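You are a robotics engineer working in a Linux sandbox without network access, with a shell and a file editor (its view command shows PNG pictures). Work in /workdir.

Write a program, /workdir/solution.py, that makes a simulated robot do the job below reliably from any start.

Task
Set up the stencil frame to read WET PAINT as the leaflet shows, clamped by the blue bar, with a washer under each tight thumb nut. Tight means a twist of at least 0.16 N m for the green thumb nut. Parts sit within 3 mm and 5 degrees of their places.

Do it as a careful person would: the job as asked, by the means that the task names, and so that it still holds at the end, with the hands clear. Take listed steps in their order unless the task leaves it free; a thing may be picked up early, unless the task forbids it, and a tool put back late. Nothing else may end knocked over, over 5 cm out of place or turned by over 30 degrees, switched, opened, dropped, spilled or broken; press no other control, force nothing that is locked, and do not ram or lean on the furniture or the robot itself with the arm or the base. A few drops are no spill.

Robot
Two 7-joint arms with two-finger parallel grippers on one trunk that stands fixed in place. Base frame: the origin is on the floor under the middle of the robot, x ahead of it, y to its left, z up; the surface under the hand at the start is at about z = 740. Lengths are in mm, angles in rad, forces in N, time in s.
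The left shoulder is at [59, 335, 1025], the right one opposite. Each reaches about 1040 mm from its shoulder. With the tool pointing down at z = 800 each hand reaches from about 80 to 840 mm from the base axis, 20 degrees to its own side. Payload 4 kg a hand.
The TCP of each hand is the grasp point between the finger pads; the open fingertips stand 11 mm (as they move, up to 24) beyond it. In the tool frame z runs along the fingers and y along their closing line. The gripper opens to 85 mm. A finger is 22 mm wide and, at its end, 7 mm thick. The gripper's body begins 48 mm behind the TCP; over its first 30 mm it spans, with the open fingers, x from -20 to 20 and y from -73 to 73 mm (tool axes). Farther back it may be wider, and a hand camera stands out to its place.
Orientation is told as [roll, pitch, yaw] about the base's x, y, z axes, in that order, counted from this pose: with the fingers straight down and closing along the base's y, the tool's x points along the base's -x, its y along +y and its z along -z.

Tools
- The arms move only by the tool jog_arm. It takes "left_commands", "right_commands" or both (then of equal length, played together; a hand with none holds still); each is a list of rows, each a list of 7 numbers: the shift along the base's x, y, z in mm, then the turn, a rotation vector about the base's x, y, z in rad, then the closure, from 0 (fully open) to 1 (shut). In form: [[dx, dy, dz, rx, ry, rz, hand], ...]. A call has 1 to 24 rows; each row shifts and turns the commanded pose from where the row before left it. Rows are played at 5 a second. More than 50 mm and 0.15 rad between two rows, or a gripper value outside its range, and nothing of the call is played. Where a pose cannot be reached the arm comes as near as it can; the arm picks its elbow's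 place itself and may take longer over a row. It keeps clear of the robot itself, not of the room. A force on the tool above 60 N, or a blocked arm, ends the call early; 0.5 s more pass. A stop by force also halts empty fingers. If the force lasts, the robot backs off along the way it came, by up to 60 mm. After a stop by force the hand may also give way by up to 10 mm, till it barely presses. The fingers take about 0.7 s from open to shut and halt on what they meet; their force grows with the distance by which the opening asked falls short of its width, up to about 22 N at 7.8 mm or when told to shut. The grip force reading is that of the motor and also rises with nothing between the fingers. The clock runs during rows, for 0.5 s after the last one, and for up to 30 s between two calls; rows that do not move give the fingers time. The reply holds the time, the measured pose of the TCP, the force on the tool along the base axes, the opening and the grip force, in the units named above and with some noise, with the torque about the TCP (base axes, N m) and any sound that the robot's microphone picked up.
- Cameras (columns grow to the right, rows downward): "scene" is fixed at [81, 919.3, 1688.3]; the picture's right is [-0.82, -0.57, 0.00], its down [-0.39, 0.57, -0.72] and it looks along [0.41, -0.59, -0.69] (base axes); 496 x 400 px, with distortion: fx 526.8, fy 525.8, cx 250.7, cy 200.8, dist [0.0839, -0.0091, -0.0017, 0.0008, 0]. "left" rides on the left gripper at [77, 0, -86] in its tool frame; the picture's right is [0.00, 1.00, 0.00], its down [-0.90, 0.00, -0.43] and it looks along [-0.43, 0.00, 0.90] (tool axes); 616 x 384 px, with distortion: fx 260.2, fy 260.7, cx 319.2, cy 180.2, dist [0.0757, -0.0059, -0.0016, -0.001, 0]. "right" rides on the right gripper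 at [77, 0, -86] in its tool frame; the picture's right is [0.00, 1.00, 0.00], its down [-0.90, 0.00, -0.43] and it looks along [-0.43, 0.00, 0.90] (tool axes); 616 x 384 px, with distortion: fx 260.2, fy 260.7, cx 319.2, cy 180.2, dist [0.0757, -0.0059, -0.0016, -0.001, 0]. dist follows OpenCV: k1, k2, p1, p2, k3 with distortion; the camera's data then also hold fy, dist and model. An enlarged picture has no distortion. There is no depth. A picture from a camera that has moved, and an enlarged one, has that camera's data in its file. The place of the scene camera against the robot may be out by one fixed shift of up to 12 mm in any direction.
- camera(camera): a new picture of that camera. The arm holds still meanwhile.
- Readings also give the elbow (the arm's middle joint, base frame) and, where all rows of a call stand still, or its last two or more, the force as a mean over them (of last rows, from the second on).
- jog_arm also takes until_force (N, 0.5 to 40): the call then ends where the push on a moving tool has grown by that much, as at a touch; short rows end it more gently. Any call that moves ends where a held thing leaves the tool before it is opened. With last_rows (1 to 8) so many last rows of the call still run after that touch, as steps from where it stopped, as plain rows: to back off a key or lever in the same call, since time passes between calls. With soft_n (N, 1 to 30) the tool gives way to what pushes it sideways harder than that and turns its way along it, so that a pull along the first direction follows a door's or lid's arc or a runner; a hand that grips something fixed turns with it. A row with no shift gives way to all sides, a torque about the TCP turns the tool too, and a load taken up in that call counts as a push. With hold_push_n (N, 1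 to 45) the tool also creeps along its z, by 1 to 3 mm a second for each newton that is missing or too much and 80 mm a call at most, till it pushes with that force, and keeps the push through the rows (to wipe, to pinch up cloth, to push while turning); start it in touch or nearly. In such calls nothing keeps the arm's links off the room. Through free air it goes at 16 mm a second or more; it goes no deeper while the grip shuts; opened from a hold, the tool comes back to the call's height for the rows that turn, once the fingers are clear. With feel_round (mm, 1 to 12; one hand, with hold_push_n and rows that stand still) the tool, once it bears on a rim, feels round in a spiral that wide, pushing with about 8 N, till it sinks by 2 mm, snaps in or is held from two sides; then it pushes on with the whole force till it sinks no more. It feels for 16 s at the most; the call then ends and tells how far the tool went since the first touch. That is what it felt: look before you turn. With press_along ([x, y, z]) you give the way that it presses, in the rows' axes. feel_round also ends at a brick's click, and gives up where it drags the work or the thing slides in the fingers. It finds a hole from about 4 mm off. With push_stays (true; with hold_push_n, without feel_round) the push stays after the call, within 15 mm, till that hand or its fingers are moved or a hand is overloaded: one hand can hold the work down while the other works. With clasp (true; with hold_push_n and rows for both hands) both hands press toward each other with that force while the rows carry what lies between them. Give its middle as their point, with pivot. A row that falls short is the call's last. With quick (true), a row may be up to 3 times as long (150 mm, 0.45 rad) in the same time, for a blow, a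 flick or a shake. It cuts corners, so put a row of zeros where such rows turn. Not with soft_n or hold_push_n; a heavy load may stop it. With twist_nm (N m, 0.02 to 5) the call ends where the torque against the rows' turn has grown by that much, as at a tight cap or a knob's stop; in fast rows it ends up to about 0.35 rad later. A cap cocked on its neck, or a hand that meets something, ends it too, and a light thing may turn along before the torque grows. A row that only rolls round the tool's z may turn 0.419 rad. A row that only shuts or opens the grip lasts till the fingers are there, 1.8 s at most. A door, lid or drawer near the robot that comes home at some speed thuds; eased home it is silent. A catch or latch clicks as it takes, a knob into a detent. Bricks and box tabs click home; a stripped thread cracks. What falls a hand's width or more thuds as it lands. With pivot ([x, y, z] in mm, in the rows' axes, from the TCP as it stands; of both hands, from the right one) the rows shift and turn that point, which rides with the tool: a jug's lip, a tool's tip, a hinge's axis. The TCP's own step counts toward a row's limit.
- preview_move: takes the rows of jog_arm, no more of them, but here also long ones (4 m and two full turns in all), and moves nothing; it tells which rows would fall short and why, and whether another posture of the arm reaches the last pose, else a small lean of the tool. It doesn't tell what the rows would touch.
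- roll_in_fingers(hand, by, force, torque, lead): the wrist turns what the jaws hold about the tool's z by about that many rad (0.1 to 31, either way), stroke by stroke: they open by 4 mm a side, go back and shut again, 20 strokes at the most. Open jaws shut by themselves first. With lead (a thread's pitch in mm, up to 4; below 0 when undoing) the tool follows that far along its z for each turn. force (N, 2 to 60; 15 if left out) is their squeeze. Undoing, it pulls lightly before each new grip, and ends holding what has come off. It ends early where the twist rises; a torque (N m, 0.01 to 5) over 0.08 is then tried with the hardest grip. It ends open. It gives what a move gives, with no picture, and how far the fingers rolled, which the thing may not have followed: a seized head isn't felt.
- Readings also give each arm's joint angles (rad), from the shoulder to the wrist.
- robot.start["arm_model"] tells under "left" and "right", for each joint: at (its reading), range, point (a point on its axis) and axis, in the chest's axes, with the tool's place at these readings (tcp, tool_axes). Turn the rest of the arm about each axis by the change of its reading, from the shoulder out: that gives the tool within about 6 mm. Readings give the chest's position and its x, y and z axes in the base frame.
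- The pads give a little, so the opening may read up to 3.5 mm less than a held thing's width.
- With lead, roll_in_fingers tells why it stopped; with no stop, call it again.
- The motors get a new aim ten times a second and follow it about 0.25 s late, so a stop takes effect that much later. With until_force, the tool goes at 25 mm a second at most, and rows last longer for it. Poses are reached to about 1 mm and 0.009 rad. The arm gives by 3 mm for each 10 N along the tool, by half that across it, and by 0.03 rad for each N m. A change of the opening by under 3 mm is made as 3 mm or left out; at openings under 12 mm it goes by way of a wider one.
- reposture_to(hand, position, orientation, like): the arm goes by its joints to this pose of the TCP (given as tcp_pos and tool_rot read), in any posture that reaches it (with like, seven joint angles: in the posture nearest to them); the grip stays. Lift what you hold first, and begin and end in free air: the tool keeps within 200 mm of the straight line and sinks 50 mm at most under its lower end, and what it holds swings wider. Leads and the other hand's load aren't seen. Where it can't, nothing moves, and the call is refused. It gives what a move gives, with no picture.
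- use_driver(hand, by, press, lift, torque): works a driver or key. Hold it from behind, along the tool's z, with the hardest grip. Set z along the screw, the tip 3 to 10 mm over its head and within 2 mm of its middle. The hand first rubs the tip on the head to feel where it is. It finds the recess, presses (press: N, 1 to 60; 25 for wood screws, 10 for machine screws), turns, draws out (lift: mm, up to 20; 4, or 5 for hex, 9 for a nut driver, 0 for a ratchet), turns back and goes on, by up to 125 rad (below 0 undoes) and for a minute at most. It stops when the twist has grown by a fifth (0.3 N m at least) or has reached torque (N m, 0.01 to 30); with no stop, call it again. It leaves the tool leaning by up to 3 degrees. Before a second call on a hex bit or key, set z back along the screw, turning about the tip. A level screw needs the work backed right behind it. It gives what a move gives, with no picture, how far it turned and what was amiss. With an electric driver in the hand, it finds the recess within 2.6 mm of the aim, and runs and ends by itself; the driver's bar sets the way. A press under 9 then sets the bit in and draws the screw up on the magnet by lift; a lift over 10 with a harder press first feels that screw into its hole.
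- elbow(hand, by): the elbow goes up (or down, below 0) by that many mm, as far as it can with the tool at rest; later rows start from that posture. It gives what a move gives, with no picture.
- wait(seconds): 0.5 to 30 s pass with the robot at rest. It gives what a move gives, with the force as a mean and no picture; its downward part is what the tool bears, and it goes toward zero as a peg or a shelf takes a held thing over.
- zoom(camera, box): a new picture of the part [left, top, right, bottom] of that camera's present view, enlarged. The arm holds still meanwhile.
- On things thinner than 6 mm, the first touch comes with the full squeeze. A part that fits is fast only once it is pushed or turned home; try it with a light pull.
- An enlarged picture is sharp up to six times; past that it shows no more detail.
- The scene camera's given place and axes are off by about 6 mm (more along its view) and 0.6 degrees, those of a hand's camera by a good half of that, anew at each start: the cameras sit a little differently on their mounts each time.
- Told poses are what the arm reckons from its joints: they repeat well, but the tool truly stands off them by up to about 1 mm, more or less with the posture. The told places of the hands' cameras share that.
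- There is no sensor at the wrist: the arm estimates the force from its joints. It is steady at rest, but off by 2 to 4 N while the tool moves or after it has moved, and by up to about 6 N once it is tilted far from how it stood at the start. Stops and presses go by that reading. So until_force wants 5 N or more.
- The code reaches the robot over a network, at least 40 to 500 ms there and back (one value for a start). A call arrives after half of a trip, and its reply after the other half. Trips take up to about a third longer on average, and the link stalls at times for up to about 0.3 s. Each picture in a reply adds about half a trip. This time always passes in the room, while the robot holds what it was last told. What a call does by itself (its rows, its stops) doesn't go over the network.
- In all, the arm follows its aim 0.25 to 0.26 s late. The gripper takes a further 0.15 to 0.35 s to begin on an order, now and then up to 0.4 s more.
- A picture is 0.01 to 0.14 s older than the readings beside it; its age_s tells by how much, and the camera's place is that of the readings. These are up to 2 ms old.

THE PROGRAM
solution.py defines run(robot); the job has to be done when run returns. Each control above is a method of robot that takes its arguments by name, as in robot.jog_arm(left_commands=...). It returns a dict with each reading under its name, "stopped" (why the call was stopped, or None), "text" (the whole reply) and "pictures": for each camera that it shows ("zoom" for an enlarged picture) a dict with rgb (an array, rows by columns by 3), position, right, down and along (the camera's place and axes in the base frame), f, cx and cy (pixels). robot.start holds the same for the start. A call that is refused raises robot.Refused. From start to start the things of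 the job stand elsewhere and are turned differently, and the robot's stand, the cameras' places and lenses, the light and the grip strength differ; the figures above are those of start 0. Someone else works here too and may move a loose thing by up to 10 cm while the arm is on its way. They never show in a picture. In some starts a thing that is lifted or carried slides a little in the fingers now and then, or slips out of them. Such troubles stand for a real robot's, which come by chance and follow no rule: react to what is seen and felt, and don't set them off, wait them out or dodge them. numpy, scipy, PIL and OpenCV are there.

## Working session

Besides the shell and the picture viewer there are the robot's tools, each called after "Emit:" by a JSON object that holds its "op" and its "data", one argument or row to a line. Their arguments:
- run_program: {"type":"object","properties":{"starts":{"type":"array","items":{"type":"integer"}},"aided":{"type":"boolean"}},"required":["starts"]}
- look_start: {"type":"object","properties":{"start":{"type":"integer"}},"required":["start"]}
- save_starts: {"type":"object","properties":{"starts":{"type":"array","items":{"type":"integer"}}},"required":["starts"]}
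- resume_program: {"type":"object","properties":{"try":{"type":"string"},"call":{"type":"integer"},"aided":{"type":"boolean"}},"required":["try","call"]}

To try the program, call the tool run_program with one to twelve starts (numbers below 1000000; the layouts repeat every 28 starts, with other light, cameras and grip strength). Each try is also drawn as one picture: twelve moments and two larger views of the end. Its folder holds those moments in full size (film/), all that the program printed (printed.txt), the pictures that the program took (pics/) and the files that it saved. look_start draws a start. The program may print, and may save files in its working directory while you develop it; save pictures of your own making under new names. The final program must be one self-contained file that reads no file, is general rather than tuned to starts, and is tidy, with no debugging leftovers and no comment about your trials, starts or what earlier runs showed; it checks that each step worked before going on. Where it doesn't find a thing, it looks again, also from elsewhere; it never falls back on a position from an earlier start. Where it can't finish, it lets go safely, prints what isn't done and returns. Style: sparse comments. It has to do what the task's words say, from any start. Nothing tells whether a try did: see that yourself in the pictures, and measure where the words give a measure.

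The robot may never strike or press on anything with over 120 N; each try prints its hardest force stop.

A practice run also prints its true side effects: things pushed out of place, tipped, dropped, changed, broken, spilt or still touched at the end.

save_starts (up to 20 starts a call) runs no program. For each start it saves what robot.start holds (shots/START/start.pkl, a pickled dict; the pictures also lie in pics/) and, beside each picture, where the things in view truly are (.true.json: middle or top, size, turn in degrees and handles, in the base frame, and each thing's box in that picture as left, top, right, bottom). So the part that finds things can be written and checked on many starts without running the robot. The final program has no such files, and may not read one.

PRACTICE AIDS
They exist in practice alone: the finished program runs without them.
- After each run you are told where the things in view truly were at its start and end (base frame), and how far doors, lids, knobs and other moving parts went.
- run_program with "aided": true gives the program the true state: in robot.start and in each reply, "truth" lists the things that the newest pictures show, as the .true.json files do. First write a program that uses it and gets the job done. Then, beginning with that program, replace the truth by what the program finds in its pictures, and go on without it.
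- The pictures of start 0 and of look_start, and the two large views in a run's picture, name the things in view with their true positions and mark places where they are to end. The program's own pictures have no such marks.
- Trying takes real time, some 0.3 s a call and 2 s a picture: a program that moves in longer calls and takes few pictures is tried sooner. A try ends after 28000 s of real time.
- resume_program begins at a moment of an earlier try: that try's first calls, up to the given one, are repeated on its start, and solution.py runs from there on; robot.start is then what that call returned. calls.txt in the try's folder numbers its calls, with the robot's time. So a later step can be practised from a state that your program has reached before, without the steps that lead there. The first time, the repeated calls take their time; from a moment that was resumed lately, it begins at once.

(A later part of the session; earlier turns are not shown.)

```bash
cd /workdir && cat src/e_bench.py
```

```text
# ---------------------------------------------------------------- knowing the bench

CRUISE = BENCH + STUD_TOP + 9
ALL_YAWS = np.radians(np.arange(0, 360, 5.0))
FLAT = [3, 3, 0.4, 0.004, 0.004, 0.08]
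LOOSE = [4, 4, 6, 0.12, 0.12, 0.1]
NEEDED = [*TEXT, "bar", "washer", "washer", "nut", "nut"]


class Part:
    def __init__(self, shape, T, key=None, rest=None):
        self.shape, self.T, self.rest = shape, T, rest
        self.key = shape.name if key is None else key
        self.name = shape.name if key is None else "%s stencil" % (key.strip() or "blank")
        self.seat = None  # its pose in the frame, once it is there

    def solids(self):
        own = [(self.T, box) for box in self.shape.boxes]
        return own if self.rest is None or self.seat is not None else own + [(self.rest, box) for box in REST.boxes]


class Bench:
    """Where the frame, the parts and the leaflets are, and how the hands get about among them."""

    def __init__(self, robot):
        self.robot = robot
        self.hands = [Hand(robot, "left"), Hand(robot, "right")]
        self.parts, self.lost, self.charts, self.leaflets = [], [], [], None

    def other(self, hand):
        return self.hands[hand is self.hands[0]]

    def solids(self, but=None):
        return [solid for part in self.parts if part is not but for solid in part.solids()]

    def obstacles(self, but=None):
        return self.solids(but) + [(self.hands[0].frame, box) for box in FRAME.boxes]

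    def loose(self, key):
        return [part for part in self.parts if part.key == key and part.seat is None]

    def lose(self, part):
        self.parts.remove(part)
        self.lost.append(part)

    def seated(self, shape):
        return [part for part in self.parts if part.shape is shape and part.seat is not None]

    # -------- getting about

    def headroom(self, hand, T):
        """The gap between the leaflets and the hand with its load."""
        points = hand_points(hand.opening)
        if hand.part:
            points = np.vstack([points] + [apply(hand.grip, box_points(box)) for box in hand.part.shape.boxes])
        return self.leaflets.gap(apply(T, points)) if self.leaflets else np.inf

    def park(self, hand):
        home = hand.upright((330, 430 * hand.side, 1040), PI / 2)
        if apart(hand.T, home) > 20:
            self.fly(hand, home)

    def travel(self, hand, goal):
        self.park(self.other(hand))
        self.fly(hand, goal)

    def fly(self, hand, goal):
        """Go above everything on the bench, backing off from the leaflets where the straight way is tight."""
        points = finger_points(max(hand.opening, hand.width))
        if hand.part:
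            points = np.vstack([points] + [apply(hand.grip, box_points(box)) for box in hand.part.shape.boxes])
        long_load = hand.part and hand.part.shape is BAR
        lifts = [max(0, CRUISE + (12 if long_load else 0) - apply(T, points)[:, 2].min()) for T in (hand.T, goal)]
        if lifts[0] > 2:
            hand.move(raised(hand.T, lifts[0]), step=20)
        stops = [raised(goal, lifts[1])]
        gaps = [self.headroom(hand, T) for T in hand.path(hand.T, stops[0])]
        if min(gaps) < min(20, gaps[0] - 1, gaps[-1] - 1):
            limit = self.leaflets.front.min() - 115
            stops = [shifted(T, (min(0, limit - T[0, 3]), 0, 0)) for T in (hand.T, stops[0])] + stops
        for stop in stops + [goal]:
            if norm(untwist(inv(stop) @ hand.T) * [1, 1, 1, 100, 100, 100]) > 3:
                hand.move(stop, *((25, 0.08) if long_load else ()))

    def vantage(self, place, aim, hands=None, spin=None, across=(0, 0, 0), room=20):
        """A hand, and a pose for it that has the place at the given point of its tool frame.
        Given across, the line of sight is to be square to that direction."""
        options = []
        for hand, roll, lean in product(hands or self.hands, np.arange(0.5, 5.8, 0.2), (0, 0.2, 0.4, 0.6)):
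            out = unit((place - hand.shoulder) * (1, 1, 0))
            T = hand.upright(place, roll, lean * np.cross(out, UP)) @ pose(-np.array(aim))
            headroom = self.leaflets.gap(apply(T, hand_points(0)))
            if not (hand.reaches(T, 25) and hand.reaches(raised(T, 50), 20)) or headroom < room:
                continue
            cost = 4 * lean + apart(T, hand.T) / 150 + abs(roll - (hand.roll if spin is None else spin))
            cost += max(0, 30 - headroom) / 5 + abs(((T @ CAMERA)[:3, 3] - place) @ across) / 3
            options.append((cost, hand, T))
        if not options:
            raise Trouble("no pose reaches that place")
        return min(options, key=lambda option: option[0])[1:]

    # -------- the frame

    def frame_edges(self, with_pins=True):
        filled = [round(part.seat[0, 3] / PITCH) + 4 for part in self.seated(STENCIL)]
        return frame_shape([slot for slot in range(len(TEXT)) if slot not in filled], with_pins)

    def frame_moved(self, hand, T):
        """Take up a new measure of the frame for both hands and for all that sits in it."""
        shift = T @ inv(hand.frame)
        for each in self.hands:
            if each.frame is not None:
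                each.frame = pose((*apply(shift, each.frame[:3, 3])[:2], BENCH), yaw_of(shift @ each.frame))
        for part in self.parts:
            if part.seat is not None:
                part.T = T @ part.seat

    def see_frame(self, hand, views, solids=()):
        """The frame's pose in close views of it."""
        shape, best = self.frame_edges(), None
        solids = [solid for part in self.parts if part.seat is not None for solid in part.solids()] + list(solids)
        for shift in (0, -4, 4):
            found = fit(shape, views, hand.frame @ pose((shift, 0, 0)), [3, 3, 0.6, 0.005, 0.005, 0.015],
                        (5, 3, 2, 1.2, 1), solids, pose(apply(inv(hand.frame), hand.T[:3, 3]) * (1, 0, 0)))
            if best is None or found.quality > best.quality + 0.02:
                best = found
        note("frame", hand, views, [(shape, best)], solids, inv(hand.frame) @ best.T)
        if best.quality < 0.6:
            raise FrameLost("the frame isn't where it was")
        self.frame_moved(hand, best.T)
        return best.T

    def find_frame(self, hand):
        """Search for the frame from one high place after another."""
        shape = self.frame_edges(with_pins=False)
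        known = next((each.frame for each in (hand, self.other(hand)) if each.frame is not None), None)
        places = [(440, 100 * hand.side), (560, 100 * hand.side), (440, 330 * hand.side), (440, -80 * hand.side), (330, 0)]
        yaws = np.radians(np.arange(0, 360, 2.0))
        if known is not None:
            places.insert(0, (min(known[0, 3] - 70, 540), hand.side * max(hand.side * known[1, 3], -110)))
            yaws = yaw_of(known) + np.radians(np.arange(-60, 60, 2.0))
        for x, y in places:
            self.travel(hand, hand.upright((x, y, 1010), 0.5))
            view = hand.look()
            if not hand.calibrated:
                colour = np.median(view.picture["rgb"][:200, 100:520].reshape(-1, 3), axis=0)
                hand.tint = view.tint = colour / colour.mean()
            for _, T in search(shape, view, (x + 80, y, BENCH), 330, 4.0, yaws, self.solids())[:2]:
                found = fit(shape, [view], T, [8, 8, 0.5 if hand.calibrated else 6, 0.005, 0.005, 0.03],
                            (10, 7, 4, 2.5, 2), self.solids())
                note("find frame", hand, [view], [(shape, found)], (), found.T)
                if found.quality > 0.75 and found.seen > 0.3:
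                    return found.T
        raise Trouble("the stencil frame is nowhere to be seen")

    def calibrate(self, hand):
        """Find how the camera sits on the hand, from views of the frame with the wrist rolled."""
        for _ in range(3):
            frame = self.find_frame(hand)
            spots = apply(frame, [(u, 0, 0) for u in (-150, 150)])
            spot = spots[norm(spots - hand.shoulder, axis=1).argmin()]
            views = [hand.view]
            for roll in (0.6, 2.2, 3.8, 5.4):
                self.travel(hand, hand.upright((*spot[:2], 890), roll))
                views.append(hand.look())
            frame[2, 3] = BENCH
            found = fit(FRAME, views, frame, [8, 8, 0.3, 0.005, 0.005, 0.03, 5, 5, 5, 0.01, 0.01, 0.01],
                        (14, 10, 7, 4, 2.5, 1.5, 1, 1))
            note("calibrate", hand, views, [(FRAME, found)], (), found.mount)
            if found.quality > 0.75:
                hand.mount, hand.calibrated = found.mount, True
                hand.frame = pose((*found.T[:2, 3], BENCH), yaw_of(found.T))
                return
        raise Trouble("the %s camera can't be checked against the frame" % hand.name)

    # -------- the parts

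    def examine(self, hand, shape, place, radius, yaws=ALL_YAWS):
        """The part of this shape near the place in the hand's last view, or None."""
        view, first = hand.view, REST if shape is WASHER else shape
        solids = [solid for part in self.parts if part.seat is not None for solid in part.solids()]
        yaws = [0.0] if shape is NUT else yaws
        for score, T in search(first, view, place, radius, 1.5, yaws, solids)[:1]:
            if score < 0.33:
                continue
            close = view
            if shape is not STENCIL or norm(view.T[:3, 3] - T[:3, 3]) > 240:
                close = hand.zoom(T[:3, 3] + 8 * UP, 55 if shape is STENCIL else 35)
            if shape is WASHER:
                T = max(search(REST, close, T[:3, 3], 5, 0.8, yaw_of(T) + grid([0, PI / 2], ALL_YAWS[:5] / 2 - 0.09).sum(1))
                        or [(0, T)], key=lambda option: option[0])[1]
            found = fit(first, [close], T, FLAT, solids=solids)
            note("examine %.2f" % score, hand, [close], [(first, found)], solids, found.T)
            if found.quality < 0.6 or found.seen < 0.5:
                continue
            if shape is STENCIL:
                letter = read_letter(close, found.T, solids)
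                return None if letter is None else Part(shape, found.T, letter)
            if shape is NUT:
                return Part(shape, found.T)
            for _, T in search(WASHER, close, found.T[:3, 3] + 16 * UP, 9, 0.5, [yaw_of(found.T)])[:1]:
                washer = fit(WASHER, [close], T, [2, 2, 0.4, 0.004, 0.004, 0.001], (1.5, 1, 0.7))
                if washer.quality > 0.75:
                    return Part(WASHER, washer.T, rest=found.T)
        return None

    def examine_bar(self, view, place, radius):
        for _, T in search(BAR, view, place, radius, 4.0, np.radians(np.arange(0, 180, 1.5)))[:1]:
            for _, T in search(BAR, view, T[:3, 3], 30, 2.0, yaw_of(T) + np.radians(np.arange(-2, 2.1, 0.5)))[:1]:
                found = fit(BAR, [view], T, [8, 3, 0.4, 0.004, 0.002, 0.03], (8, 5, 3, 2))
                note("bar", None, [view], [(BAR, found)], (), found.T)
                if found.quality > 0.7 and found.seen > 0.6:
                    return Part(BAR, found.T)
        return None

    def record(self, part):
        self.parts = [known for known in self.parts if known.seat is not None
                      or not (part.shape is known.shape and (part.shape is BAR or apart(known.T, part.T) < 20))] + [part]

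    def missing(self):
        keys = [part.key for part in self.parts]
        return [key for key in set(NEEDED) if keys.count(key) < NEEDED.count(key)]

    def scan(self, hand):
        """Take a wide view and record the parts in it that aren't known yet."""
        chart = Chart(hand.look(), hand.frame)
        self.charts.append(chart)
        self.leaflets = Leaflets(self.charts)
        for shape, colour, size in ((STENCIL, "yellow", 36), (WASHER, "wood", 28), (NUT, "green", 24)):
            for place in chart.patches(colour, size):
                if (norm(place - hand.frame[:3, 3]) < 560
                        and not any(box_gap(place + 2 * UP, *solid) < 9 for solid in self.solids())):
                    part = self.examine(hand, shape, place, 30)
                    if part:
                        self.record(part)
        if "bar" in self.missing():
            part = self.examine_bar(chart.view, np.r_[hand.T[:2, 3], BENCH], 300)
            if part:
                self.record(part)

    def survey(self, hand, offset=0.0):
        for y in ((380, 100) if hand.side > 0 else (-230,)):
            for x, lean in ((380, 0.0), (560, -0.3))[::1 if y > 0 and y < 300 else -1]:
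                self.travel(hand, hand.upright((x - abs(offset) / 2, y + offset, 1030), 0.4 + abs(offset) / 200, (0, lean, 0)))
                self.scan(hand)

    def hunt(self, key, near=None):
        """Look for a part, first round the place where it last was, then all over the bench."""
        for spin in (None, 1.0, 4.2) if near is not None else ():
            hand, T = self.vantage(np.r_[near[:2], BENCH], (15, 0, 200), spin=spin)
            hand.opening = 0.0
            self.travel(hand, T)
            self.scan(hand)
            if key not in self.missing():
                return
        for offset, hand in product((80, -80), self.hands):
            self.survey(hand, offset)
            if key not in self.missing():
                return
        raise Trouble("a part is nowhere to be seen")
```

```bash
cd /workdir && cat src/f_job.py
```

```text
# ---------------------------------------------------------------- doing the job

# pinch: the gripped point; beyond: how far the fingertips pass it; floor: the least height of their corners;
# holes: the points that have to meet their pins; entry: their height over the bench when they first meet them.
Handling = namedtuple("Handling", "width opening pinch beyond floor holes entry")
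HANDLING = {
    "stencil": Handling(2.0, 14.0, (0, LIP_V, 10), 5.5, 4.5, [(-10, PIN_V, 0), (10, PIN_V, 0), (0, LIP_V, 0)], PIN_TOP),
    "bar": Handling(15.0, 27.0, (0, 0, 8), 3.5, 4.0, [(-STUD_U, 0, 0), (STUD_U, 0, 0)], STUD_TOP),
    "washer": Handling(20.0, 31.0, (0, 0, 1), 4.5, -8.0, [(0, 0, 0)], STUD_TOP),
    "nut": Handling(25.6, 38.0, (0, 0, 11), 7.0, 3.0, [(0, 0, 0)], STUD_TOP),
}
BAR_TOP, NUT_START = FRAME_TOP + 14, STUD_TOP - 10
NUT_SEAT = BAR_TOP + 2
RUN_DOWN = NUT_START - NUT_SEAT - 1  # a nut that bears alone levers the bar's other end up
SNUG, TIGHT = 0.1, 0.26
Plan = namedtuple("Plan", "cost hand grasp grip seat")


def grasps(part):
    """Tool poses in the part's axes: cost, the pose to close at, and the pose that the pads then give."""
    how, shape = HANDLING[part.shape.name], part.shape
    yaws = {"washer": grid([-PI / 2, PI / 2], [0, -0.25, 0.25]), "nut": grid(np.arange(12) * PI / 6, [0])}
    yaws = yaws.get(shape.name, grid([0, PI], [0]))
    shifts = {"stencil": (0, -6, 6), "bar": (0, -15, 15)}.get(shape.name, (0,))
    swings = (0, -0.1, 0.1) if shape is BAR else (0, -0.1, 0.1, -0.2, 0.2, -0.35, 0.35, -0.5, 0.5)
    cants = (0, -0.07, 0.07, -0.14, 0.14) if shape is STENCIL else (0,)
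    tips = grid([-11, 11], [-how.opening / 2 - 5, how.opening / 2 + 5], [tip_reach(how.opening)])
    options = []
    for (yaw, skew), shift, swing, cant in product(yaws, shifts, swings, cants):
        pinch = pose(np.add(how.pinch, (shift, 0, 0)), yaw + skew)
        back = DOWN @ pose((0, 0, how.beyond - tip_reach(how.width)))
        grasp, square = (pinch @ pose(lean=(angle, swing, 0)) @ back for angle in (cant, 0))
        lift = max(0, how.floor - apply(grasp, tips)[:, 2].min())
        cost = 60 * abs(swing) + 250 * abs(cant) + 40 * abs(skew) + 1.5 * abs(shift)
        options.append((cost, raised(grasp, lift), raised(square, lift)))
    return sorted(options, key=lambda option: option[0])


def turned(seat, shape):
    """The poses in the frame that are as good as this one."""
    count = {"stencil": 1, "bar": 2}.get(shape.name, 12)
    return [seat @ pose(yaw=2 * PI * k / count) for k in range(count)]


class Job(Bench):
    def __init__(self, robot):
        super().__init__(robot)
        self.steps = [(letter, pose((PITCH * (slot - 4), 0, FRAME_TOP))) for slot, letter in enumerate(TEXT)]
        self.steps.append(("bar", pose((0, STUD_V, FRAME_TOP + 2))))
        self.steps += [(key, pose((u, STUD_V, z))) for key, z in (("washer", BAR_TOP), ("nut", NUT_START))
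                       for u in (-STUD_U, STUD_U)]

    # -------- choosing how to take a part

    def seat_for(self, hand, part, grip, seat):
        """The best way for the hand to bring the part to its seat with this grip, and its cost."""
        options = []
        for option in turned(seat, part.shape):
            T = hand.frame @ option @ inv(grip)
            lean = tilt_of(T @ DOWN)
            if lean < 0.3 and hand.reaches(T, 20) and hand.reaches(raised(T, 45), 20):
                # The camera should be over free pins, over the frame when at a stud, and away from the other hand.
                toward = (inv(hand.frame) @ T)[0, 0]
                cost = {"stencil": -4 * toward, "bar": -10 * hand.side * T[1, 0]}.get(
                    part.shape.name, 30 + 30 * toward * np.sign(seat[0, 3]))
                options.append((cost + abs(hand.angles(T)[2] - PI), option))
        return min(options, key=lambda option: option[0], default=(None, None))

    def plan(self, part, seat):
        how, best = HANDLING[part.shape.name], None
        body, fingers = hand_points(how.opening), finger_points(how.opening)
        near = [solid for solid in self.obstacles(part) if box_gap(apply(part.T, how.pinch), *solid) < 60]
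        for base, grasp, square in grasps(part):
            if best and base > best.cost + 10:
                break
            T = part.T @ grasp
            hands = [hand for hand in self.hands if hand.reaches(T) and hand.reaches(raised(T, 50))]
            headroom = self.leaflets.gap(apply(T, body)) if hands else 0
            if headroom < 5:
                continue
            room = min([box_gap(apply(T, fingers), *solid).min() for solid in near], default=9)
            base += max(0, 20 - headroom) + 4 * max(0, 4 - room) + 150 * (room < 0)
            for hand in hands:
                extra, option = self.seat_for(hand, part, inv(square), seat)
                if option is None and part.shape is WASHER:
                    continue
                cost = base + (120 if option is None else extra) + apart(hand.T, T) / 100
                if best is None or cost < best.cost:
                    best = Plan(cost, hand, grasp, inv(square), option)
        return best

    # -------- taking

    def confirm(self, hand, part):
        """Look at the part from just above it; a part that has gone is struck off."""
        view = hand.look()
        if part.shape is BAR:
            found = fit(BAR, [view], part.T, [0.01, 3, 0.6, 0.004, 0.004, 0.01], (6, 4, 2, 1.5))
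            note("confirm", hand, [view], [(BAR, found)], (), found.T)
            now = Part(BAR, found.T) if found.quality > 0.7 else None
        else:
            guess = part.rest if part.shape is WASHER else part.T
            now = self.examine(hand, part.shape, np.r_[guess[:2, 3], BENCH], 9, yaw_of(guess) + np.radians(np.arange(-12, 13, 3)))
        if now is None or now.key != part.key:
            self.lose(part)
            raise Trouble("the %s isn't where it was" % part.name)
        part.T, part.rest = (pose(now.T[:3, 3], yaw_of(part.T)) if part.shape is NUT else now.T), now.rest

    def pick(self, part, plan):
        hand, how = plan.hand, HANDLING[part.shape.name]
        hand.opening = how.opening
        self.travel(hand, raised(part.T @ plan.grasp, 45))
        self.confirm(hand, part)
        goal = part.T @ plan.grasp
        hand.move(raised(goal, 18))
        hand.settle(raised(goal, 18), [(0, 0, 20)], within=0.7, tries=3)
        if hand.move(goal, step=6, until_force=8) and hand.T[2, 3] > goal[2, 3] + 2.5:
            raise Trouble("the fingers came down on something beside the %s" % part.name)
        log("  pick", show(inv(goal) @ hand.T))
        hand.open(0.0)
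        if not 0.5 * how.width < hand.width < how.width + 2.5:
            hand.open(how.opening)
            raise Trouble("the fingers missed the %s" % part.name)
        off = apply(inv(hand.T) @ part.T, how.pinch) - apply(inv(plan.grasp), how.pinch)
        grip = shifted(plan.grip, off * (1, 0, 1))  # along their closing line the pads centre the part
        hand.part, hand.grip, hand.held_width, part.seat = part, grip, hand.width, None
        hand.rise(12)

    def drag(self, part, seat):
        """Slide a stencil under the fingertips to a place where its lip can be gripped."""
        middle, rim = apply(part.T, (0, 0, 2)), apply(part.T, box_points(((-18, -38, 2), (18, 38, 2)), 12))
        options = []
        for length, angle in product(range(30, 200, 20), np.radians(np.arange(90, 271, 15))):
            shift = length * np.array([np.cos(angle), np.sin(angle), 0])
            swept = np.vstack([rim + s * shift for s in np.linspace(20 / length, 1, length // 10)])
            room = min(box_gap(swept, *solid).min() for solid in self.obstacles(part))
            options.append((length / 2 + 15 * max(0, 8 - room) + 10 * max(0, -self.leaflets.gap(swept)), shift))
        best, home = (np.inf, None), part.T
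        for cost, shift in sorted(options, key=lambda option: option[0]):
            if cost < best[0]:
                part.T = shifted(home, 0.85 * shift)
                plan = self.plan(part, seat)
                if plan and cost + plan.cost < best[0]:
                    best = cost + plan.cost, shift
        part.T = home
        if best[1] is None:
            raise Trouble("the %s is out of reach" % part.name)
        hand, T = self.vantage(middle, (0, 0, tip_reach(0)), room=6)
        log("DRAG", best, hand.name, show(T @ DOWN))
        hand.opening = 0.0
        self.travel(hand, raised(T, 55))
        self.confirm(hand, part)
        T = shifted(T, apply(part.T, (0, 0, 2)) - middle)
        T = raised(T, middle[2] - apply(T, finger_points(0))[:, 2].min())
        hand.move(raised(T, 7), step=15)
        if hand.jog([np.r_[0, 0, -1.0, 0, 0, 0]] * 14, until_force=6):
            log("  touch", hand.T[2, 3] - T[2, 3], hand.force)
            count = int(norm(best[1]) / 6)
            hand.jog([np.r_[best[1] / count, 0, 0, 0]] * count)
            log("  end", hand.T[2, 3] - T[2, 3], hand.force)
            part.T = shifted(part.T, best[1])
        hand.rise(30)
        self.lose(part)

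    # -------- measuring what is held

    def see_grip(self, hand, views, solids=()):
        """Measure how the part sits in the fingers."""
        shape, best = hand.part.shape, None
        pads = inv(hand.grip) @ pose((0, 0, 18))
        for x, z, swing in ((0, 0, 0), (-4, 0, 0), (4, 0, 0), (0, 5, 0), (0, 0, -0.25), (0, 0, 0.25), (-9, 0, 0), (9, 0, 0)):
            start = hand.T @ hand.grip @ pads @ pose((x, 0, z), lean=(0, swing * (0.15 if shape is BAR else 1), 0)) @ inv(pads)
            reaches = {"bar": (10, 7, 4, 2.5, 1.5, 1), "stencil": (5, 3, 2, 1.2, 1)}.get(shape.name, (3, 2, 1.2, 0.8, 0.6))
            found = fit(shape, views, start, [4, 0.03 if shape is STENCIL else 0.5, 1.5, 0.002, 0.1, 0.01], reaches, solids, pads)
            if best is None or found.quality > best.quality + 0.03:
                best = found
            if best.quality > 0.85:
                break
        note("grip", hand, views, [(shape, best)], solids, inv(pads) @ inv(hand.grip) @ inv(hand.T) @ best.T @ pads)
        if best.quality < 0.55:
            raise Trouble("the %s doesn't sit well in the fingers" % hand.part.name)
        hand.grip = inv(hand.T) @ best.T

    def measure(self, hand):
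        """The frame's pose, with the grip measured in the same pictures."""
        part, views = hand.part, [hand.look()]
        if part.shape in (WASHER, NUT):
            views.append(hand.zoom(apply(hand.T @ hand.grip, (0, 0, 8 * (part.shape is NUT))), 19))
        load = [(hand.T @ hand.grip, np.array(box) + [[-2], [2]]) for box in part.shape.boxes]
        frame = self.see_frame(hand, views[:1], load)
        if part.shape is BAR:
            views += self.see_stud(self.other(hand), frame, load)
        same = [solid for other in self.seated(STENCIL) for solid in other.solids()] if part.shape is STENCIL else []
        self.see_grip(hand, views[1:] if part.shape in (WASHER, NUT) else views, same)
        return frame

    def near_stud(self, hand):
        studs = apply(hand.frame, [(u, STUD_V, STUD_TOP) for u in (-STUD_U, STUD_U)])
        return studs[(hand.side * studs[:, 1]).argmax()]

    def see_stud(self, helper, frame, load):
        """The helper's views of its end of the frame, shifted so that they agree with the given frame."""
        views = [helper.look(), helper.zoom(self.near_stud(helper), 38)]
        seen = self.see_frame(helper, views, load)
        for view in views:
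            view.T = frame @ inv(seen) @ view.T
            view.fingers = [(frame @ inv(seen) @ T, box) for T, box in view.fingers]
        return views

    # -------- putting

    def line_up(self, hand, seat, within):
        """Bring the held part to a pose in the frame, looking till it is there."""
        holes = HANDLING[hand.part.shape.name].holes
        for attempt in range(5):
            frame = self.measure(hand)
            miss = apply(inv(frame) @ hand.T @ hand.grip, holes) - apply(seat, holes)
            log("  miss", np.round(miss, 2).tolist())
            goal = frame @ seat @ inv(hand.grip)
            if tilt_of(goal @ DOWN) > 0.45 or not hand.reaches(goal, 3):
                raise Trouble("the %s has turned too far in the fingers" % hand.part.name)
            if norm(miss[:, :2], axis=1).max() < within * (1 + 0.25 * attempt) and abs(miss[:, 2]).max() < 1.3:
                return goal
            if abs(miss).max() > 3:
                hand.move(goal, step=10, turn=0.04, until_force=12)
            hand.settle(goal, apply(hand.grip, holes))
            if within > 1.5:
                return goal
        raise Trouble("the %s won't line up" % hand.part.name)

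    def insert(self, hand, seat):
        part, how = hand.part, HANDLING[hand.part.shape.name]
        above = raised(seat, how.entry + 2.2 - seat[2, 3])
        # A stencil comes down a little way off its neighbour, till it is past the neighbour's lip.
        aside = sum(3 * np.sign(seat[0, 3] - other.seat[0, 3]) for other in self.seated(STENCIL)
                    if part.shape is STENCIL and apart(seat, other.seat) < 1.5 * PITCH)
        high = shifted(above, (aside, 0, 10))
        self.travel(hand, hand.frame @ raised(high, max(0, CRUISE + 12 * (part.shape is BAR) - BENCH - high[2, 3])) @ inv(hand.grip))
        if part.shape is BAR:
            helper = self.other(hand)
            helper.opening = 0.0
            self.fly(helper, self.vantage(self.near_stud(helper), (22, 0, 80), [helper], across=hand.frame[:3, 0])[1])
        for attempt in range(4):
            goal = self.line_up(hand, high if attempt == 0 else above, 9)
            if attempt == 0:
                goal = raised(goal, -10)
                hand.move(goal, step=4, until_force=7)
            goal = self.line_up(hand, above, 0.55)
            drop = above[2, 3] - seat[2, 3] + (-2.5 if part.shape is BAR else 0.3)
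            touched = hand.jog([np.r_[0, 0, -drop / 6, 0, 0, 0]] * 6, until_force=7)
            if part.shape is STENCIL:
                at = self.see_seated(hand, part, seat)
            else:
                at = inv(self.measure(hand)) @ hand.T @ hand.grip
            miss = apply(at, how.holes) - apply(seat, how.holes)
            log("  down", touched, np.round(miss, 2).tolist())
            if miss[:, 2].max() < (3.5 if part.shape is STENCIL else 5.5):
                return
            hand.rise(goal[2, 3] + 2 - hand.T[2, 3])
        raise Trouble("the %s won't go on" % part.name)

    def free_spot(self, part):
        """The nearest bare place on the bench that both hands reach."""
        radius = 0.5 * norm(np.ptp(np.array(part.shape.boxes), axis=(0, 1))[:2])
        spots = [spot for spot in grid(np.arange(280, 680, 15), np.arange(-200, 280, 15), [BENCH])
                 if all(norm(spot + (0, 0, 330) - hand.shoulder) < hand.span - 60 for hand in self.hands)]
        spots = np.array(spots)
        solids = self.obstacles(part)
        yaw = yaw_of(self.hands[0].frame)
        outline = box_points(((-202, -8, 0), (202, 8, 0)), 20) if part.shape is BAR else circle(0, 0, radius, 16) @ np.eye(4, 3) * (1, 1, 0)
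        points = (spots[:, None] + apply(pose(yaw=yaw), outline)).reshape(-1, 3)
        room = np.min([box_gap(points, *solid) for solid in solids], axis=0).reshape(len(spots), -1).min(1)
        cost = norm(spots - part.T[:3, 3], axis=1) + 100 * np.maximum(0, 25 - room)
        return pose(spots[cost.argmin()], yaw)

    def set_down(self, hand):
        """Lay the held part on a free place; a washer goes back on its rest."""
        part = hand.part
        place = raised(part.rest, 16) if part.shape is WASHER else self.free_spot(part)
        count = {"washer": 2, "bar": 2}.get(part.shape.name, 8)
        goals = [place @ pose(yaw=2 * PI * k / count) @ inv(hand.grip) for k in range(count)]
        goal = min(goals, key=lambda T: 100 * (not hand.reaches(raised(T, 50))) + abs(hand.angles(T)[2] - hand.roll) / 4
                   + 2 * abs(T[1, 1]) * (part.shape is STENCIL))
        self.travel(hand, raised(goal, 12))
        hand.move(raised(goal, -1), step=5, until_force=7)
        part.T = goal @ hand.grip
        hand.open(HANDLING[part.shape.name].opening)
        hand.rise(40)

    def see_seated(self, hand, part, seat):
        """The pose in the frame of a part that is in or near its seat."""
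        shape, views = part.shape, [hand.look()]
        load = [(hand.frame @ seat, box) for box in shape.boxes]
        frame = self.see_frame(hand, views, load)
        solids = [solid for other in self.seated(shape) if other is not part for solid in other.solids()]
        about, starts = np.eye(4), [seat]
        spread = {"bar": [1, 1, 1, 0.004, 0.02, 0.004], "washer": [1.5, 1.5, 0.2, 0.01, 0.01, 0.001]}.get(
            shape.name, [0.1, 0.1, 3, 0.01, 0.01, 0.001])
        if shape is STENCIL:  # one that has missed its pins lies on them, sloping down to its lip
            about, spread = pose((0, LIP_V, 0)), [1.5, 0.7, 0.2, 0.06, 0.004, 0.03]
            starts.append(seat @ about @ pose(lean=(0.1, 0, 0)) @ inv(about))
            solids += [(frame @ seat @ pose((u, PIN_V, 0)), ((-2.5, -2.5, 0), (2.5, 2.5, 8))) for u in (-10, 10)]
        else:
            solids += [(frame, box) for box in FRAME.boxes[2:]]
            if shape is BAR:
                views += self.see_stud(self.other(hand), frame, load)
            else:
                views = [hand.zoom(apply(frame @ seat, (0, 0, 8 * (shape is NUT))), 22)]
        found = max((fit(shape, views, frame @ start, spread, (3, 2, 1.5, 1), solids, about) for start in starts),
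                    key=lambda option: option.quality)
        note("seated", hand, views, [(shape, found)], solids, inv(seat) @ inv(frame) @ found.T)
        if found.quality < 0.6:
            raise Trouble("the %s doesn't show in its seat" % part.name)
        return inv(frame) @ found.T

    def release(self, hand, seat):
        """Let go, and look whether the part has stayed in its seat."""
        part, how = hand.part, HANDLING[hand.part.shape.name]
        part.T = hand.T @ hand.grip
        hand.open(how.opening)
        if part.shape is NUT:
            self.roll(hand, seat, 2 * PI * RUN_DOWN)
            seat = raised(seat, -RUN_DOWN)
        hand.rise(32)
        at = self.see_seated(hand, part, seat)
        miss = apply(at, how.holes) - apply(seat, how.holes)
        if abs(miss[:, :2]).max() > 2.7 or miss[:, 2].max() > 3.5:
            raise Trouble("the %s isn't in its seat" % part.name)
        part.seat, part.T = seat, hand.frame @ seat

    # -------- the nuts

    def roll(self, hand, seat, by, torque=TIGHT):
        """Turn the nut between the open fingers down its stud; True if it has reached the torque."""
        stud = apply(hand.frame @ seat, (0, 0, 0))
        for _ in range(8):
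            hand.settle(tool((*stud[:2], hand.T[2, 3]), yaw_of(hand.T @ DOWN)), within=0.6, tries=4)
            reply = self.robot.roll_in_fingers(hand=hand.name, by=float(min(by, 31)), lead=1.0, torque=torque)
            stop, by = hand.read(reply), by - reply["fingers rolled"]
            log("  roll", stop, reply["fingers rolled"], np.round(hand.T[:3, 3] - stud, 1), hand.width, reply[hand.name + "_ft_torque"])
            if stop and "torque asked for" in stop:
                return True
            if by < 0.5:
                break
        return False

    def tighten(self, nut, torque):
        how = HANDLING["nut"]
        grip = inv(grasps(nut)[0][2])
        options = [(*self.seat_for(hand, nut, grip, nut.seat), hand) for hand in self.hands]
        _, seat, hand = min(options, key=lambda o: np.inf if o[1] is None else o[0] - o[2].side * nut.T[1, 3] / 50)
        if seat is None:
            raise Trouble("the nut is out of reach")
        hand.opening = how.opening
        self.travel(hand, raised(hand.frame @ seat @ inv(grip), 32))
        at = self.see_seated(hand, nut, seat)
        goal = hand.frame @ raised(seat, np.clip(at[2, 3], NUT_SEAT, NUT_START) - seat[2, 3]) @ inv(grip)
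        hand.settle(raised(goal, 24), within=0.7, tries=4)
        if hand.move(goal, step=6, until_force=8) and hand.T[2, 3] > goal[2, 3] + 2.5:
            raise Trouble("the fingers came down on the nut")
        reached = self.roll(hand, seat, 2 * PI * (at[2, 3] - NUT_SEAT + 3), torque)
        hand.rise(32)
        nut.seat = raised(seat, NUT_SEAT - seat[2, 3])
        if not reached or self.see_seated(hand, nut, nut.seat)[2, 3] > NUT_SEAT + 1.8:
            raise Trouble("the nut isn't down tight")
        return True

    # -------- the steps

    def choose(self, key, seat):
        """The loose part that is best for this seat, with the plan to take it."""
        options = [(self.plan(part, seat), part) for part in self.loose(key)]
        goal = self.hands[0].frame @ seat
        return min(options, key=lambda o: (o[0].cost if o[0] else 400) + apart(o[1].T, goal) / 10)

    def recover(self):
        """Get back to empty hands and a known bench."""
        for hand in self.hands:
            if hand.part and hand.slipped():
                self.lose(hand.part)
                hand.open(HANDLING[hand.part.shape.name].opening)
            if hand.part:
                self.set_down(hand)
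        while self.lost:
            part = self.lost.pop()
            self.hunt(part.key, part.T[:3, 3])

    def step(self, key, seat):
        """Bring a part to its seat, or else to where it can be taken there; True once it is seated."""
        if not self.loose(key):
            self.hunt(key)
        plan, part = self.choose(key, seat)
        log("PLAN", part.name, show(part.T), plan and (round(plan.cost), plan.hand.name, show(plan.grasp @ DOWN), plan.seat is not None))
        if plan is None:
            self.drag(part, seat)
            return False
        self.pick(part, plan)
        if plan.seat is None:
            self.set_down(plan.hand)
            return False
        self.insert(plan.hand, plan.seat)
        self.release(plan.hand, plan.seat)
        return True

    def do(self, step, *details):
        for attempt in range(5):
            try:
                self.recover()
                if step(*details):
                    return True
            except Trouble as trouble:
                log("TROUBLE", trouble)
        return False

    def run(self):
        for hand in self.hands:
            self.calibrate(hand)
            self.survey(hand)
        dump(self)
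        for key, seat in self.steps:
            if not self.do(self.step, key, seat):
                print("Not done:", repr(key))
                break
        else:
            first, second = self.seated(NUT)
            for nut, torque in ((second, SNUG), (first, TIGHT), (second, TIGHT), (first, TIGHT)):
                self.do(self.tighten, nut, torque)
        self.do(lambda: True)
        for hand in self.hands:
            self.park(hand)


def run(robot):
    Job(robot).run()
```

View /workdir/runs/028_start1/film.png

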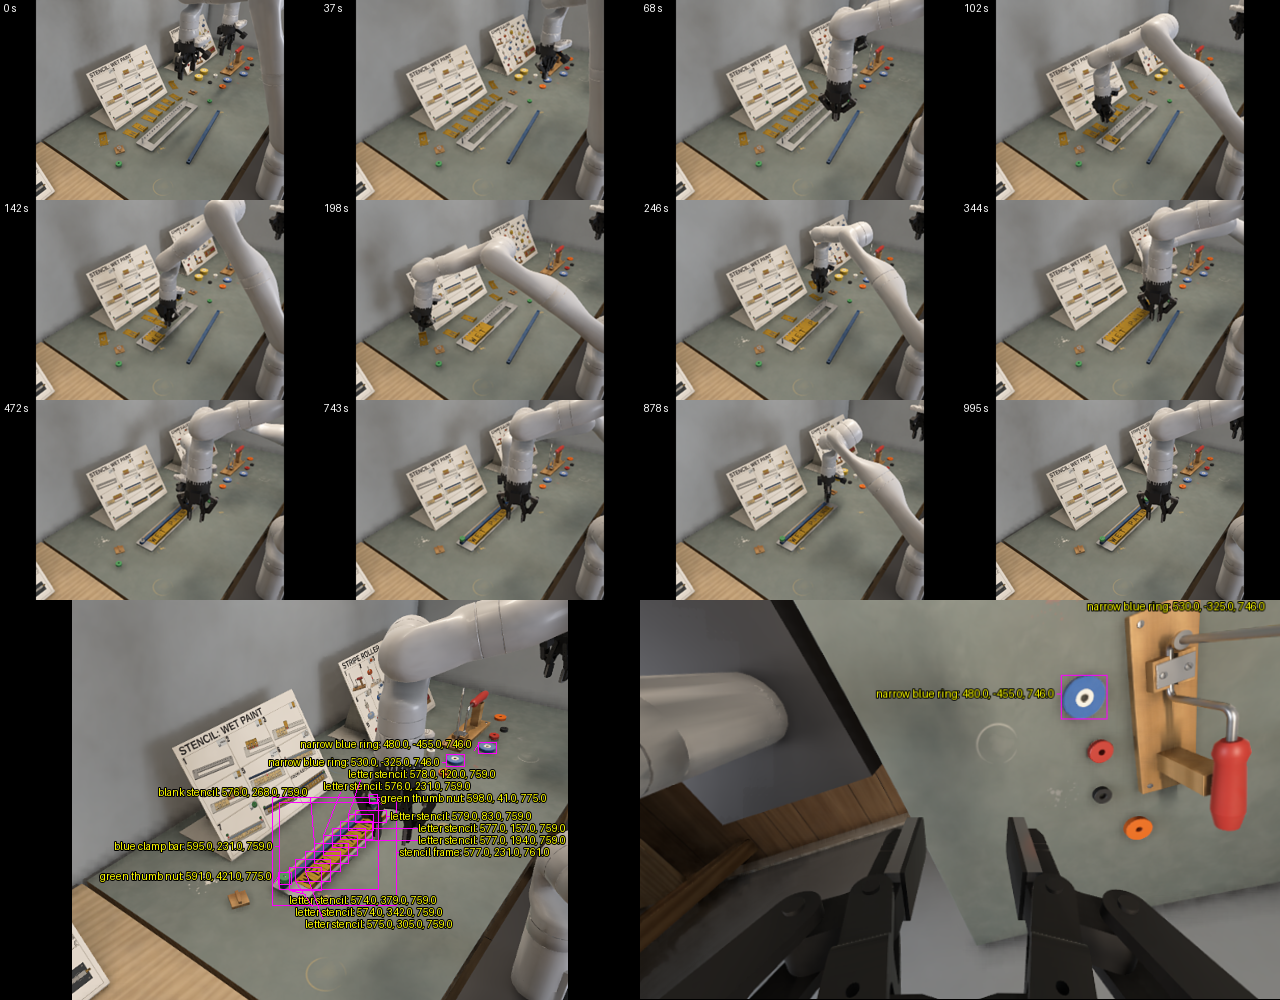

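```bash
cd /workdir && ls runs | tail -5; ls runs/028_start1 | grep -v '^n[0-9]' ; grep -n "PLAN bar" runs/028_start1/printed.txt; awk '/PLAN bar/{p=1} p' runs/028_start1/printed.txt | cut -c1-190 | head -120
```

```text
026_start37
026_start38
026_start40
027_start1
028_start1
calls.txt
film
film.png
pics
printed.txt
solution.py
state.pkl
183:PLAN bar (397.0 197.3 739.9 | 0.00 -0.05 98.57) (-6, 'left', '(0.0 0.0 28.8 | 0.00 0.00 0.00)', True)
PLAN bar (397.0 197.3 739.9 | 0.00 -0.05 98.57) (-6, 'left', '(0.0 0.0 28.8 | 0.00 0.00 0.00)', True)
  #124 confirm l bar q0.94 s0.69 (396.8 197.2 740.1 | -0.21 -0.07 98.56)
  pick (0.1 0.2 -0.3 | -0.03 0.07 -0.44)
  #125 frame l frame q1.00 s0.25 (-0.5 0.6 0.0 | -0.00 0.13 0.02)
  #126 frame r frame q1.00 s0.21 (0.3 0.0 -0.4 | 0.14 0.01 -0.04)
  #127 grip l bar q0.74 s0.33 (0.1 0.1 0.6 | 0.11 0.24 0.22)
  miss [[0.4, 2.53, 8.39], [0.37, -1.89, 9.22]]
  #128 frame l frame q1.00 s0.21 (0.0 0.0 0.1 | -0.01 0.12 0.02)
  #129 frame r frame q1.00 s0.23 (-0.0 0.1 -0.4 | 0.15 0.01 -0.03)
  #130 grip l bar q0.82 s0.34 (0.1 0.1 -0.6 | 0.12 -0.38 -0.22)
  miss [[0.15, -0.08, -0.66], [0.14, -0.92, 1.57]]
  #131 frame l frame q1.00 s0.21 (0.0 -0.2 0.2 | -0.01 0.11 0.01)
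  #132 frame r frame q1.00 s0.22 (-0.0 0.2 0.1 | 0.09 0.07 -0.01)
  #133 grip l bar q0.81 s0.34 (0.1 -0.0 0.6 | 0.14 -0.00 0.03)
  miss [[0.24, 0.24, -0.52], [0.24, -1.07, -0.39]]
  #134 frame l frame q1.00 s0.21 (0.0 0.1 0.1 | -0.00 0.11 0.03)
  #135 frame r frame q1.00 s0.22 (-0.0 -0.2 -0.6 | 0.15 -0.04 -0.06)
  #136 grip l bar q0.84 s0.34 (0.2 0.0 0.0 | 0.13 -0.04 -0.06)
  miss [[0.22, 0.26, -0.11], [0.22, -0.77, 1.03]]
  #137 frame l frame q1.00 s0.07 (0.0 0.1 0.0 | -0.00 -0.00 0.02)
  #138 frame r frame q1.00 s0.32 (0.0 -0.0 -0.3 | 0.19 0.05 0.02)
  #139 grip l bar q0.62 s0.37 (0.1 0.0 0.9 | 0.03 -0.90 0.01)
  down False [[0.33, 0.68, -1.78], [0.28, -0.27, 4.48]]
  #140 frame l frame q0.98 s0.26 (4.0 0.1 -0.1 | 0.01 0.10 0.03)
  #141 frame r frame q1.00 s0.31 (-4.0 -0.0 0.1 | 0.10 0.08 -0.05)
  #142 seated l bar q0.74 s0.39 (0.4 0.1 -2.0 | -0.08 -0.49 -0.18)
PLAN washer (652.7 508.4 755.9 | 0.03 0.06 58.83) (5, 'left', '(0.0 0.0 20.6 | 0.00 0.00 -90.00)', True)
  #143 examine 0.75 l rest q0.96 s1.00 (653.0 508.6 741.0 | -0.35 -0.36 58.75)
  pick (-0.5 -0.8 -0.1 | -0.20 -0.21 -0.13)
  #144 frame l frame q1.00 s0.24 (0.3 -0.3 0.3 | 0.01 -0.10 0.07)
  #145 grip l washer q1.00 s0.79 (-1.2 0.3 2.3 | 0.01 0.45 0.00)
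  miss [[-3.51, 1.51, -2.26]]
  #146 frame l frame q1.00 s0.18 (-0.2 -0.1 0.0 | 0.02 0.00 -0.04)
  #147 grip l washer q1.00 s0.79 (-0.2 -0.2 0.2 | 0.01 -0.38 0.00)
  miss [[-0.71, -0.39, 0.09]]
  #148 frame l frame q1.00 s0.18 (0.4 -0.2 -0.1 | 0.03 -0.00 0.01)
  #149 grip l washer q1.00 s0.79 (0.2 0.1 0.1 | 0.01 -0.02 -0.00)
  miss [[0.13, 0.35, 0.29]]
  #150 frame l frame q1.00 s0.14 (-0.5 0.2 -0.2 | 0.01 0.00 0.03)
  #151 grip l washer q0.96 s0.79 (-0.4 0.1 -0.6 | 0.02 4.31 -0.02)
  down False [[-0.15, -0.42, 0.54]]
  #152 frame l frame q1.00 s0.20 (0.1 0.1 -0.1 | 0.03 0.01 -0.03)
  #153 seated l washer q1.00 s0.50 (0.1 0.4 -0.2 | 0.89 -0.29 0.00)
PLAN washer (633.0 -81.8 756.0 | -0.01 0.02 86.10) (6, 'right', '(0.0 0.0 20.6 | 0.00 0.00 90.00)', True)
  #154 examine 0.82 r rest q0.96 s0.98 (633.1 -84.1 740.5 | 0.13 0.37 85.86)
  pick (0.4 -0.6 -0.6 | -0.11 -0.14 0.08)
  #155 frame r frame q1.00 s0.18 (0.1 0.1 -0.2 | -0.01 0.01 -0.03)
  #156 grip r washer q1.00 s0.76 (-0.4 0.1 0.5 | 0.02 0.32 -0.00)
  miss [[0.68, 0.38, -1.68]]
  #157 frame r frame q0.97 s0.17 (-0.2 -0.0 -0.3 | 0.07 -0.01 -0.04)
  #158 grip r washer q1.00 s0.76 (0.0 0.1 -0.1 | 0.03 0.24 -0.01)
  miss [[-0.37, 0.39, 0.28]]
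  #159 frame r frame q1.00 s0.14 (-0.2 -0.2 -0.5 | 0.01 -0.01 0.08)
  #160 grip r washer q1.00 s0.76 (0.1 -0.2 -0.8 | 0.01 4.00 -0.01)
  down False [[-0.35, 0.41, 1.1]]
  #161 frame r frame q1.00 s0.20 (0.2 -0.1 -0.0 | -0.10 0.05 -0.06)
  #162 seated r washer q0.94 s0.50 (-0.5 0.1 -0.2 | -0.55 -0.03 -0.00)
PLAN nut (592.6 571.3 740.4 | 0.05 -0.14 -1.91) (5, 'left', '(0.0 0.0 27.8 | 0.00 0.00 60.00)', True)
  #163 examine 0.96 l nut q1.00 s1.00 (592.4 571.4 741.0 | -0.06 0.04 0.91)
  pick (-0.7 0.3 -0.5 | -0.11 0.11 -0.01)
  #164 frame l frame q1.00 s0.26 (0.2 0.3 0.3 | -0.03 -0.06 0.02)
  #165 grip l nut q1.00 s0.72 (-1.0 -0.1 1.2 | 0.00 0.55 -0.00)
  miss [[-0.66, -0.48, -0.58]]
  #166 frame l frame q1.00 s0.17 (-0.2 -0.1 -0.1 | 0.00 -0.01 0.09)
  #167 grip l nut q1.00 s0.72 (0.1 0.3 -0.1 | 0.00 0.02 -0.00)
  miss [[0.49, -0.06, -0.27]]
  #168 frame l frame q1.00 s0.17 (0.1 0.0 -0.1 | -0.00 0.01 -0.10)
  #169 grip l nut q1.00 s0.72 (0.4 0.0 -0.5 | 0.01 1.26 -0.01)
  down False [[1.0, -0.06, 0.42]]
  roll None 14.312 [ 0.7 -0.5 27.3] 38.3 [-0.33, 0.5, 0.13]
  roll None 12.566 [ 0.1 -0.3 25.7] 38.3 [-0.08, 0.28, 0.09]
  roll None 4.538 [ 0.   0.9 24.9] 38.3 [-0.33, 0.19, 0.27]
  #170 frame l frame q1.00 s0.26 (0.4 -0.1 0.1 | -0.03 -0.04 -0.01)
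  #171 seated l nut q1.00 s0.67 (-0.1 -0.0 -0.4 | -0.25 -0.56 -0.00)
PLAN nut (507.0 -50.2 740.4 | -0.05 -0.09 0.67) (5, 'right', '(0.0 0.0 27.8 | 0.00 0.00 -60.00)', True)
  #172 examine 0.96 r nut q1.00 s1.00 (507.2 -52.3 741.0 | 0.03 0.11 1.48)
  pick (0.4 -0.4 -0.1 | 0.11 0.00 0.14)
  #173 frame r frame q1.00 s0.17 (-0.2 0.1 -0.2 | 0.01 -0.01 -0.03)
  #174 grip r nut q1.00 s0.73 (-0.2 0.2 1.3 | 0.02 0.60 -0.00)
  miss [[0.73, 0.44, -0.98]]
  #175 frame r frame q1.00 s0.16 (-0.2 0.2 -0.2 | -0.00 0.02 -0.01)
  #176 grip r nut q1.00 s0.68 (-0.4 -0.2 0.1 | 0.01 0.08 0.00)
  miss [[0.39, -0.67, -0.39]]
  #177 frame r frame q1.00 s0.16 (0.0 -0.1 -0.3 | 0.05 -0.00 0.03)
  #178 grip r nut q1.00 s0.70 (0.0 -0.3 0.1 | 0.02 -0.19 0.00)
  miss [[0.28, -0.34, -0.44]]
  #179 frame r frame q1.00 s0.13 (0.1 -0.1 -0.4 | 0.05 0.00 0.02)
  #180 grip r nut q0.98 s0.72 (-0.1 0.4 0.1 | 0.01 0.53 -0.01)
  down False [[-0.19, -0.14, -0.49]]
  roll None 16.581 [ 0.6 -0.5 27. ] 38.3 [0.08, 0.12, 0.04]
  roll None 12.566 [ 0.3 -0.3 26.7] 38.3 [0.14, 0.06, 0.19]
  roll None 2.269 [ 0.1 -0.2 27. ] 38.3 [-0.12, 0.24, 0.24]
  #181 frame r frame q1.00 s0.43 (0.3 0.1 -0.1 | 0.00 0.01 0.09)
  #182 seated r nut q1.00 s0.67 (0.0 -0.1 -0.6 | 0.18 -0.09 -0.00)
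  #183 frame l frame q1.00 s0.26 (0.5 0.5 0.9 | 0.07 0.18 0.00)
  #184 seated l nut q1.00 s0.67 (-0.1 -0.1 -0.9 | 0.42 -0.16 0.00)
  roll the twist at the wrist rose to the torque asked for 7.627 [-0.   0.1 26.4] 38.3 [0.1, 0.35, 0.16]
  #185 frame l frame q1.00 s0.41 (-0.1 0.0 -0.1 | 0.00 -0.01 -0.04)
  #186 seated l nut q1.00 s0.65 (-0.0 -0.0 -0.6 | -0.27 -0.36 -0.00)
  #187 frame l frame q1.00 s0.26 (-0.3 -0.5 0.1 | 0.05 -0.02 -0.01)
  #188 seated l nut q1.00 s0.67 (-0.0 0.0 -0.3 | 0.07 0.13 -0.00)
  roll it turns too hard, or the strokes slip, at about 0.23 N m 5.463 [-0.2  0.3 26.1] 38.3 [-0.22, 0.37, 0.12]
  roll the twist at the wrist rose to the torque asked for 0.035 [-0.   0.6 25.8] 38.0 [-0.26, 0.38, 0.23]
  #189 frame l frame q1.00 s0.20 (-0.5 -0.2 -0.1 | 0.03 0.01 0.08)
  #190 seated l nut q1.00 s0.67 (-0.1 -0.1 -0.7 | 0.48 -0.14 -0.00)
  #191 frame l frame q1.00 s0.21 (0.5 0.6 -0.0 | -0.03 0.02 -0.04)
  #192 seated l nut q1.00 s0.67 (-0.0 -0.0 -0.4 | 0.18 0.15 0.00)
  roll the twist at the wrist rose to the torque asked for 0.0 [ 0.  -0.9 27.4] 38.9 [-0.63, 0.47, 0.24]
  #193 frame l frame q1.00 s0.21 (0.3 -0.1 -0.1 | 0.05 -0.00 -0.00)
  #194 seated l nut q1.00 s0.67 (-0.1 -0.0 -0.5 | -0.02 0.13 0.00)
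  #195 frame l frame q1.00 s0.27 (-0.5 -0.5 0.5 | -0.09 -0.10 0.09)
  #196 seated l nut q1.00 s0.67 (-0.1 0.1 -0.6 | -0.61 -0.00 0.00)
  roll the twist at the wrist rose to the torque asked for 0.209 [ 0.1 -0.4 28.1] 38.3 [-0.23, 0.36, 0.21]
  #197 frame l frame q1.00 s0.27 (-0.1 -0.1 0.2 | -0.02 -0.03 -0.00)
  #198 seated l nut q1.00 s0.65 (-0.1 0.0 -0.6 | -0.03 0.01 -0.00)
```

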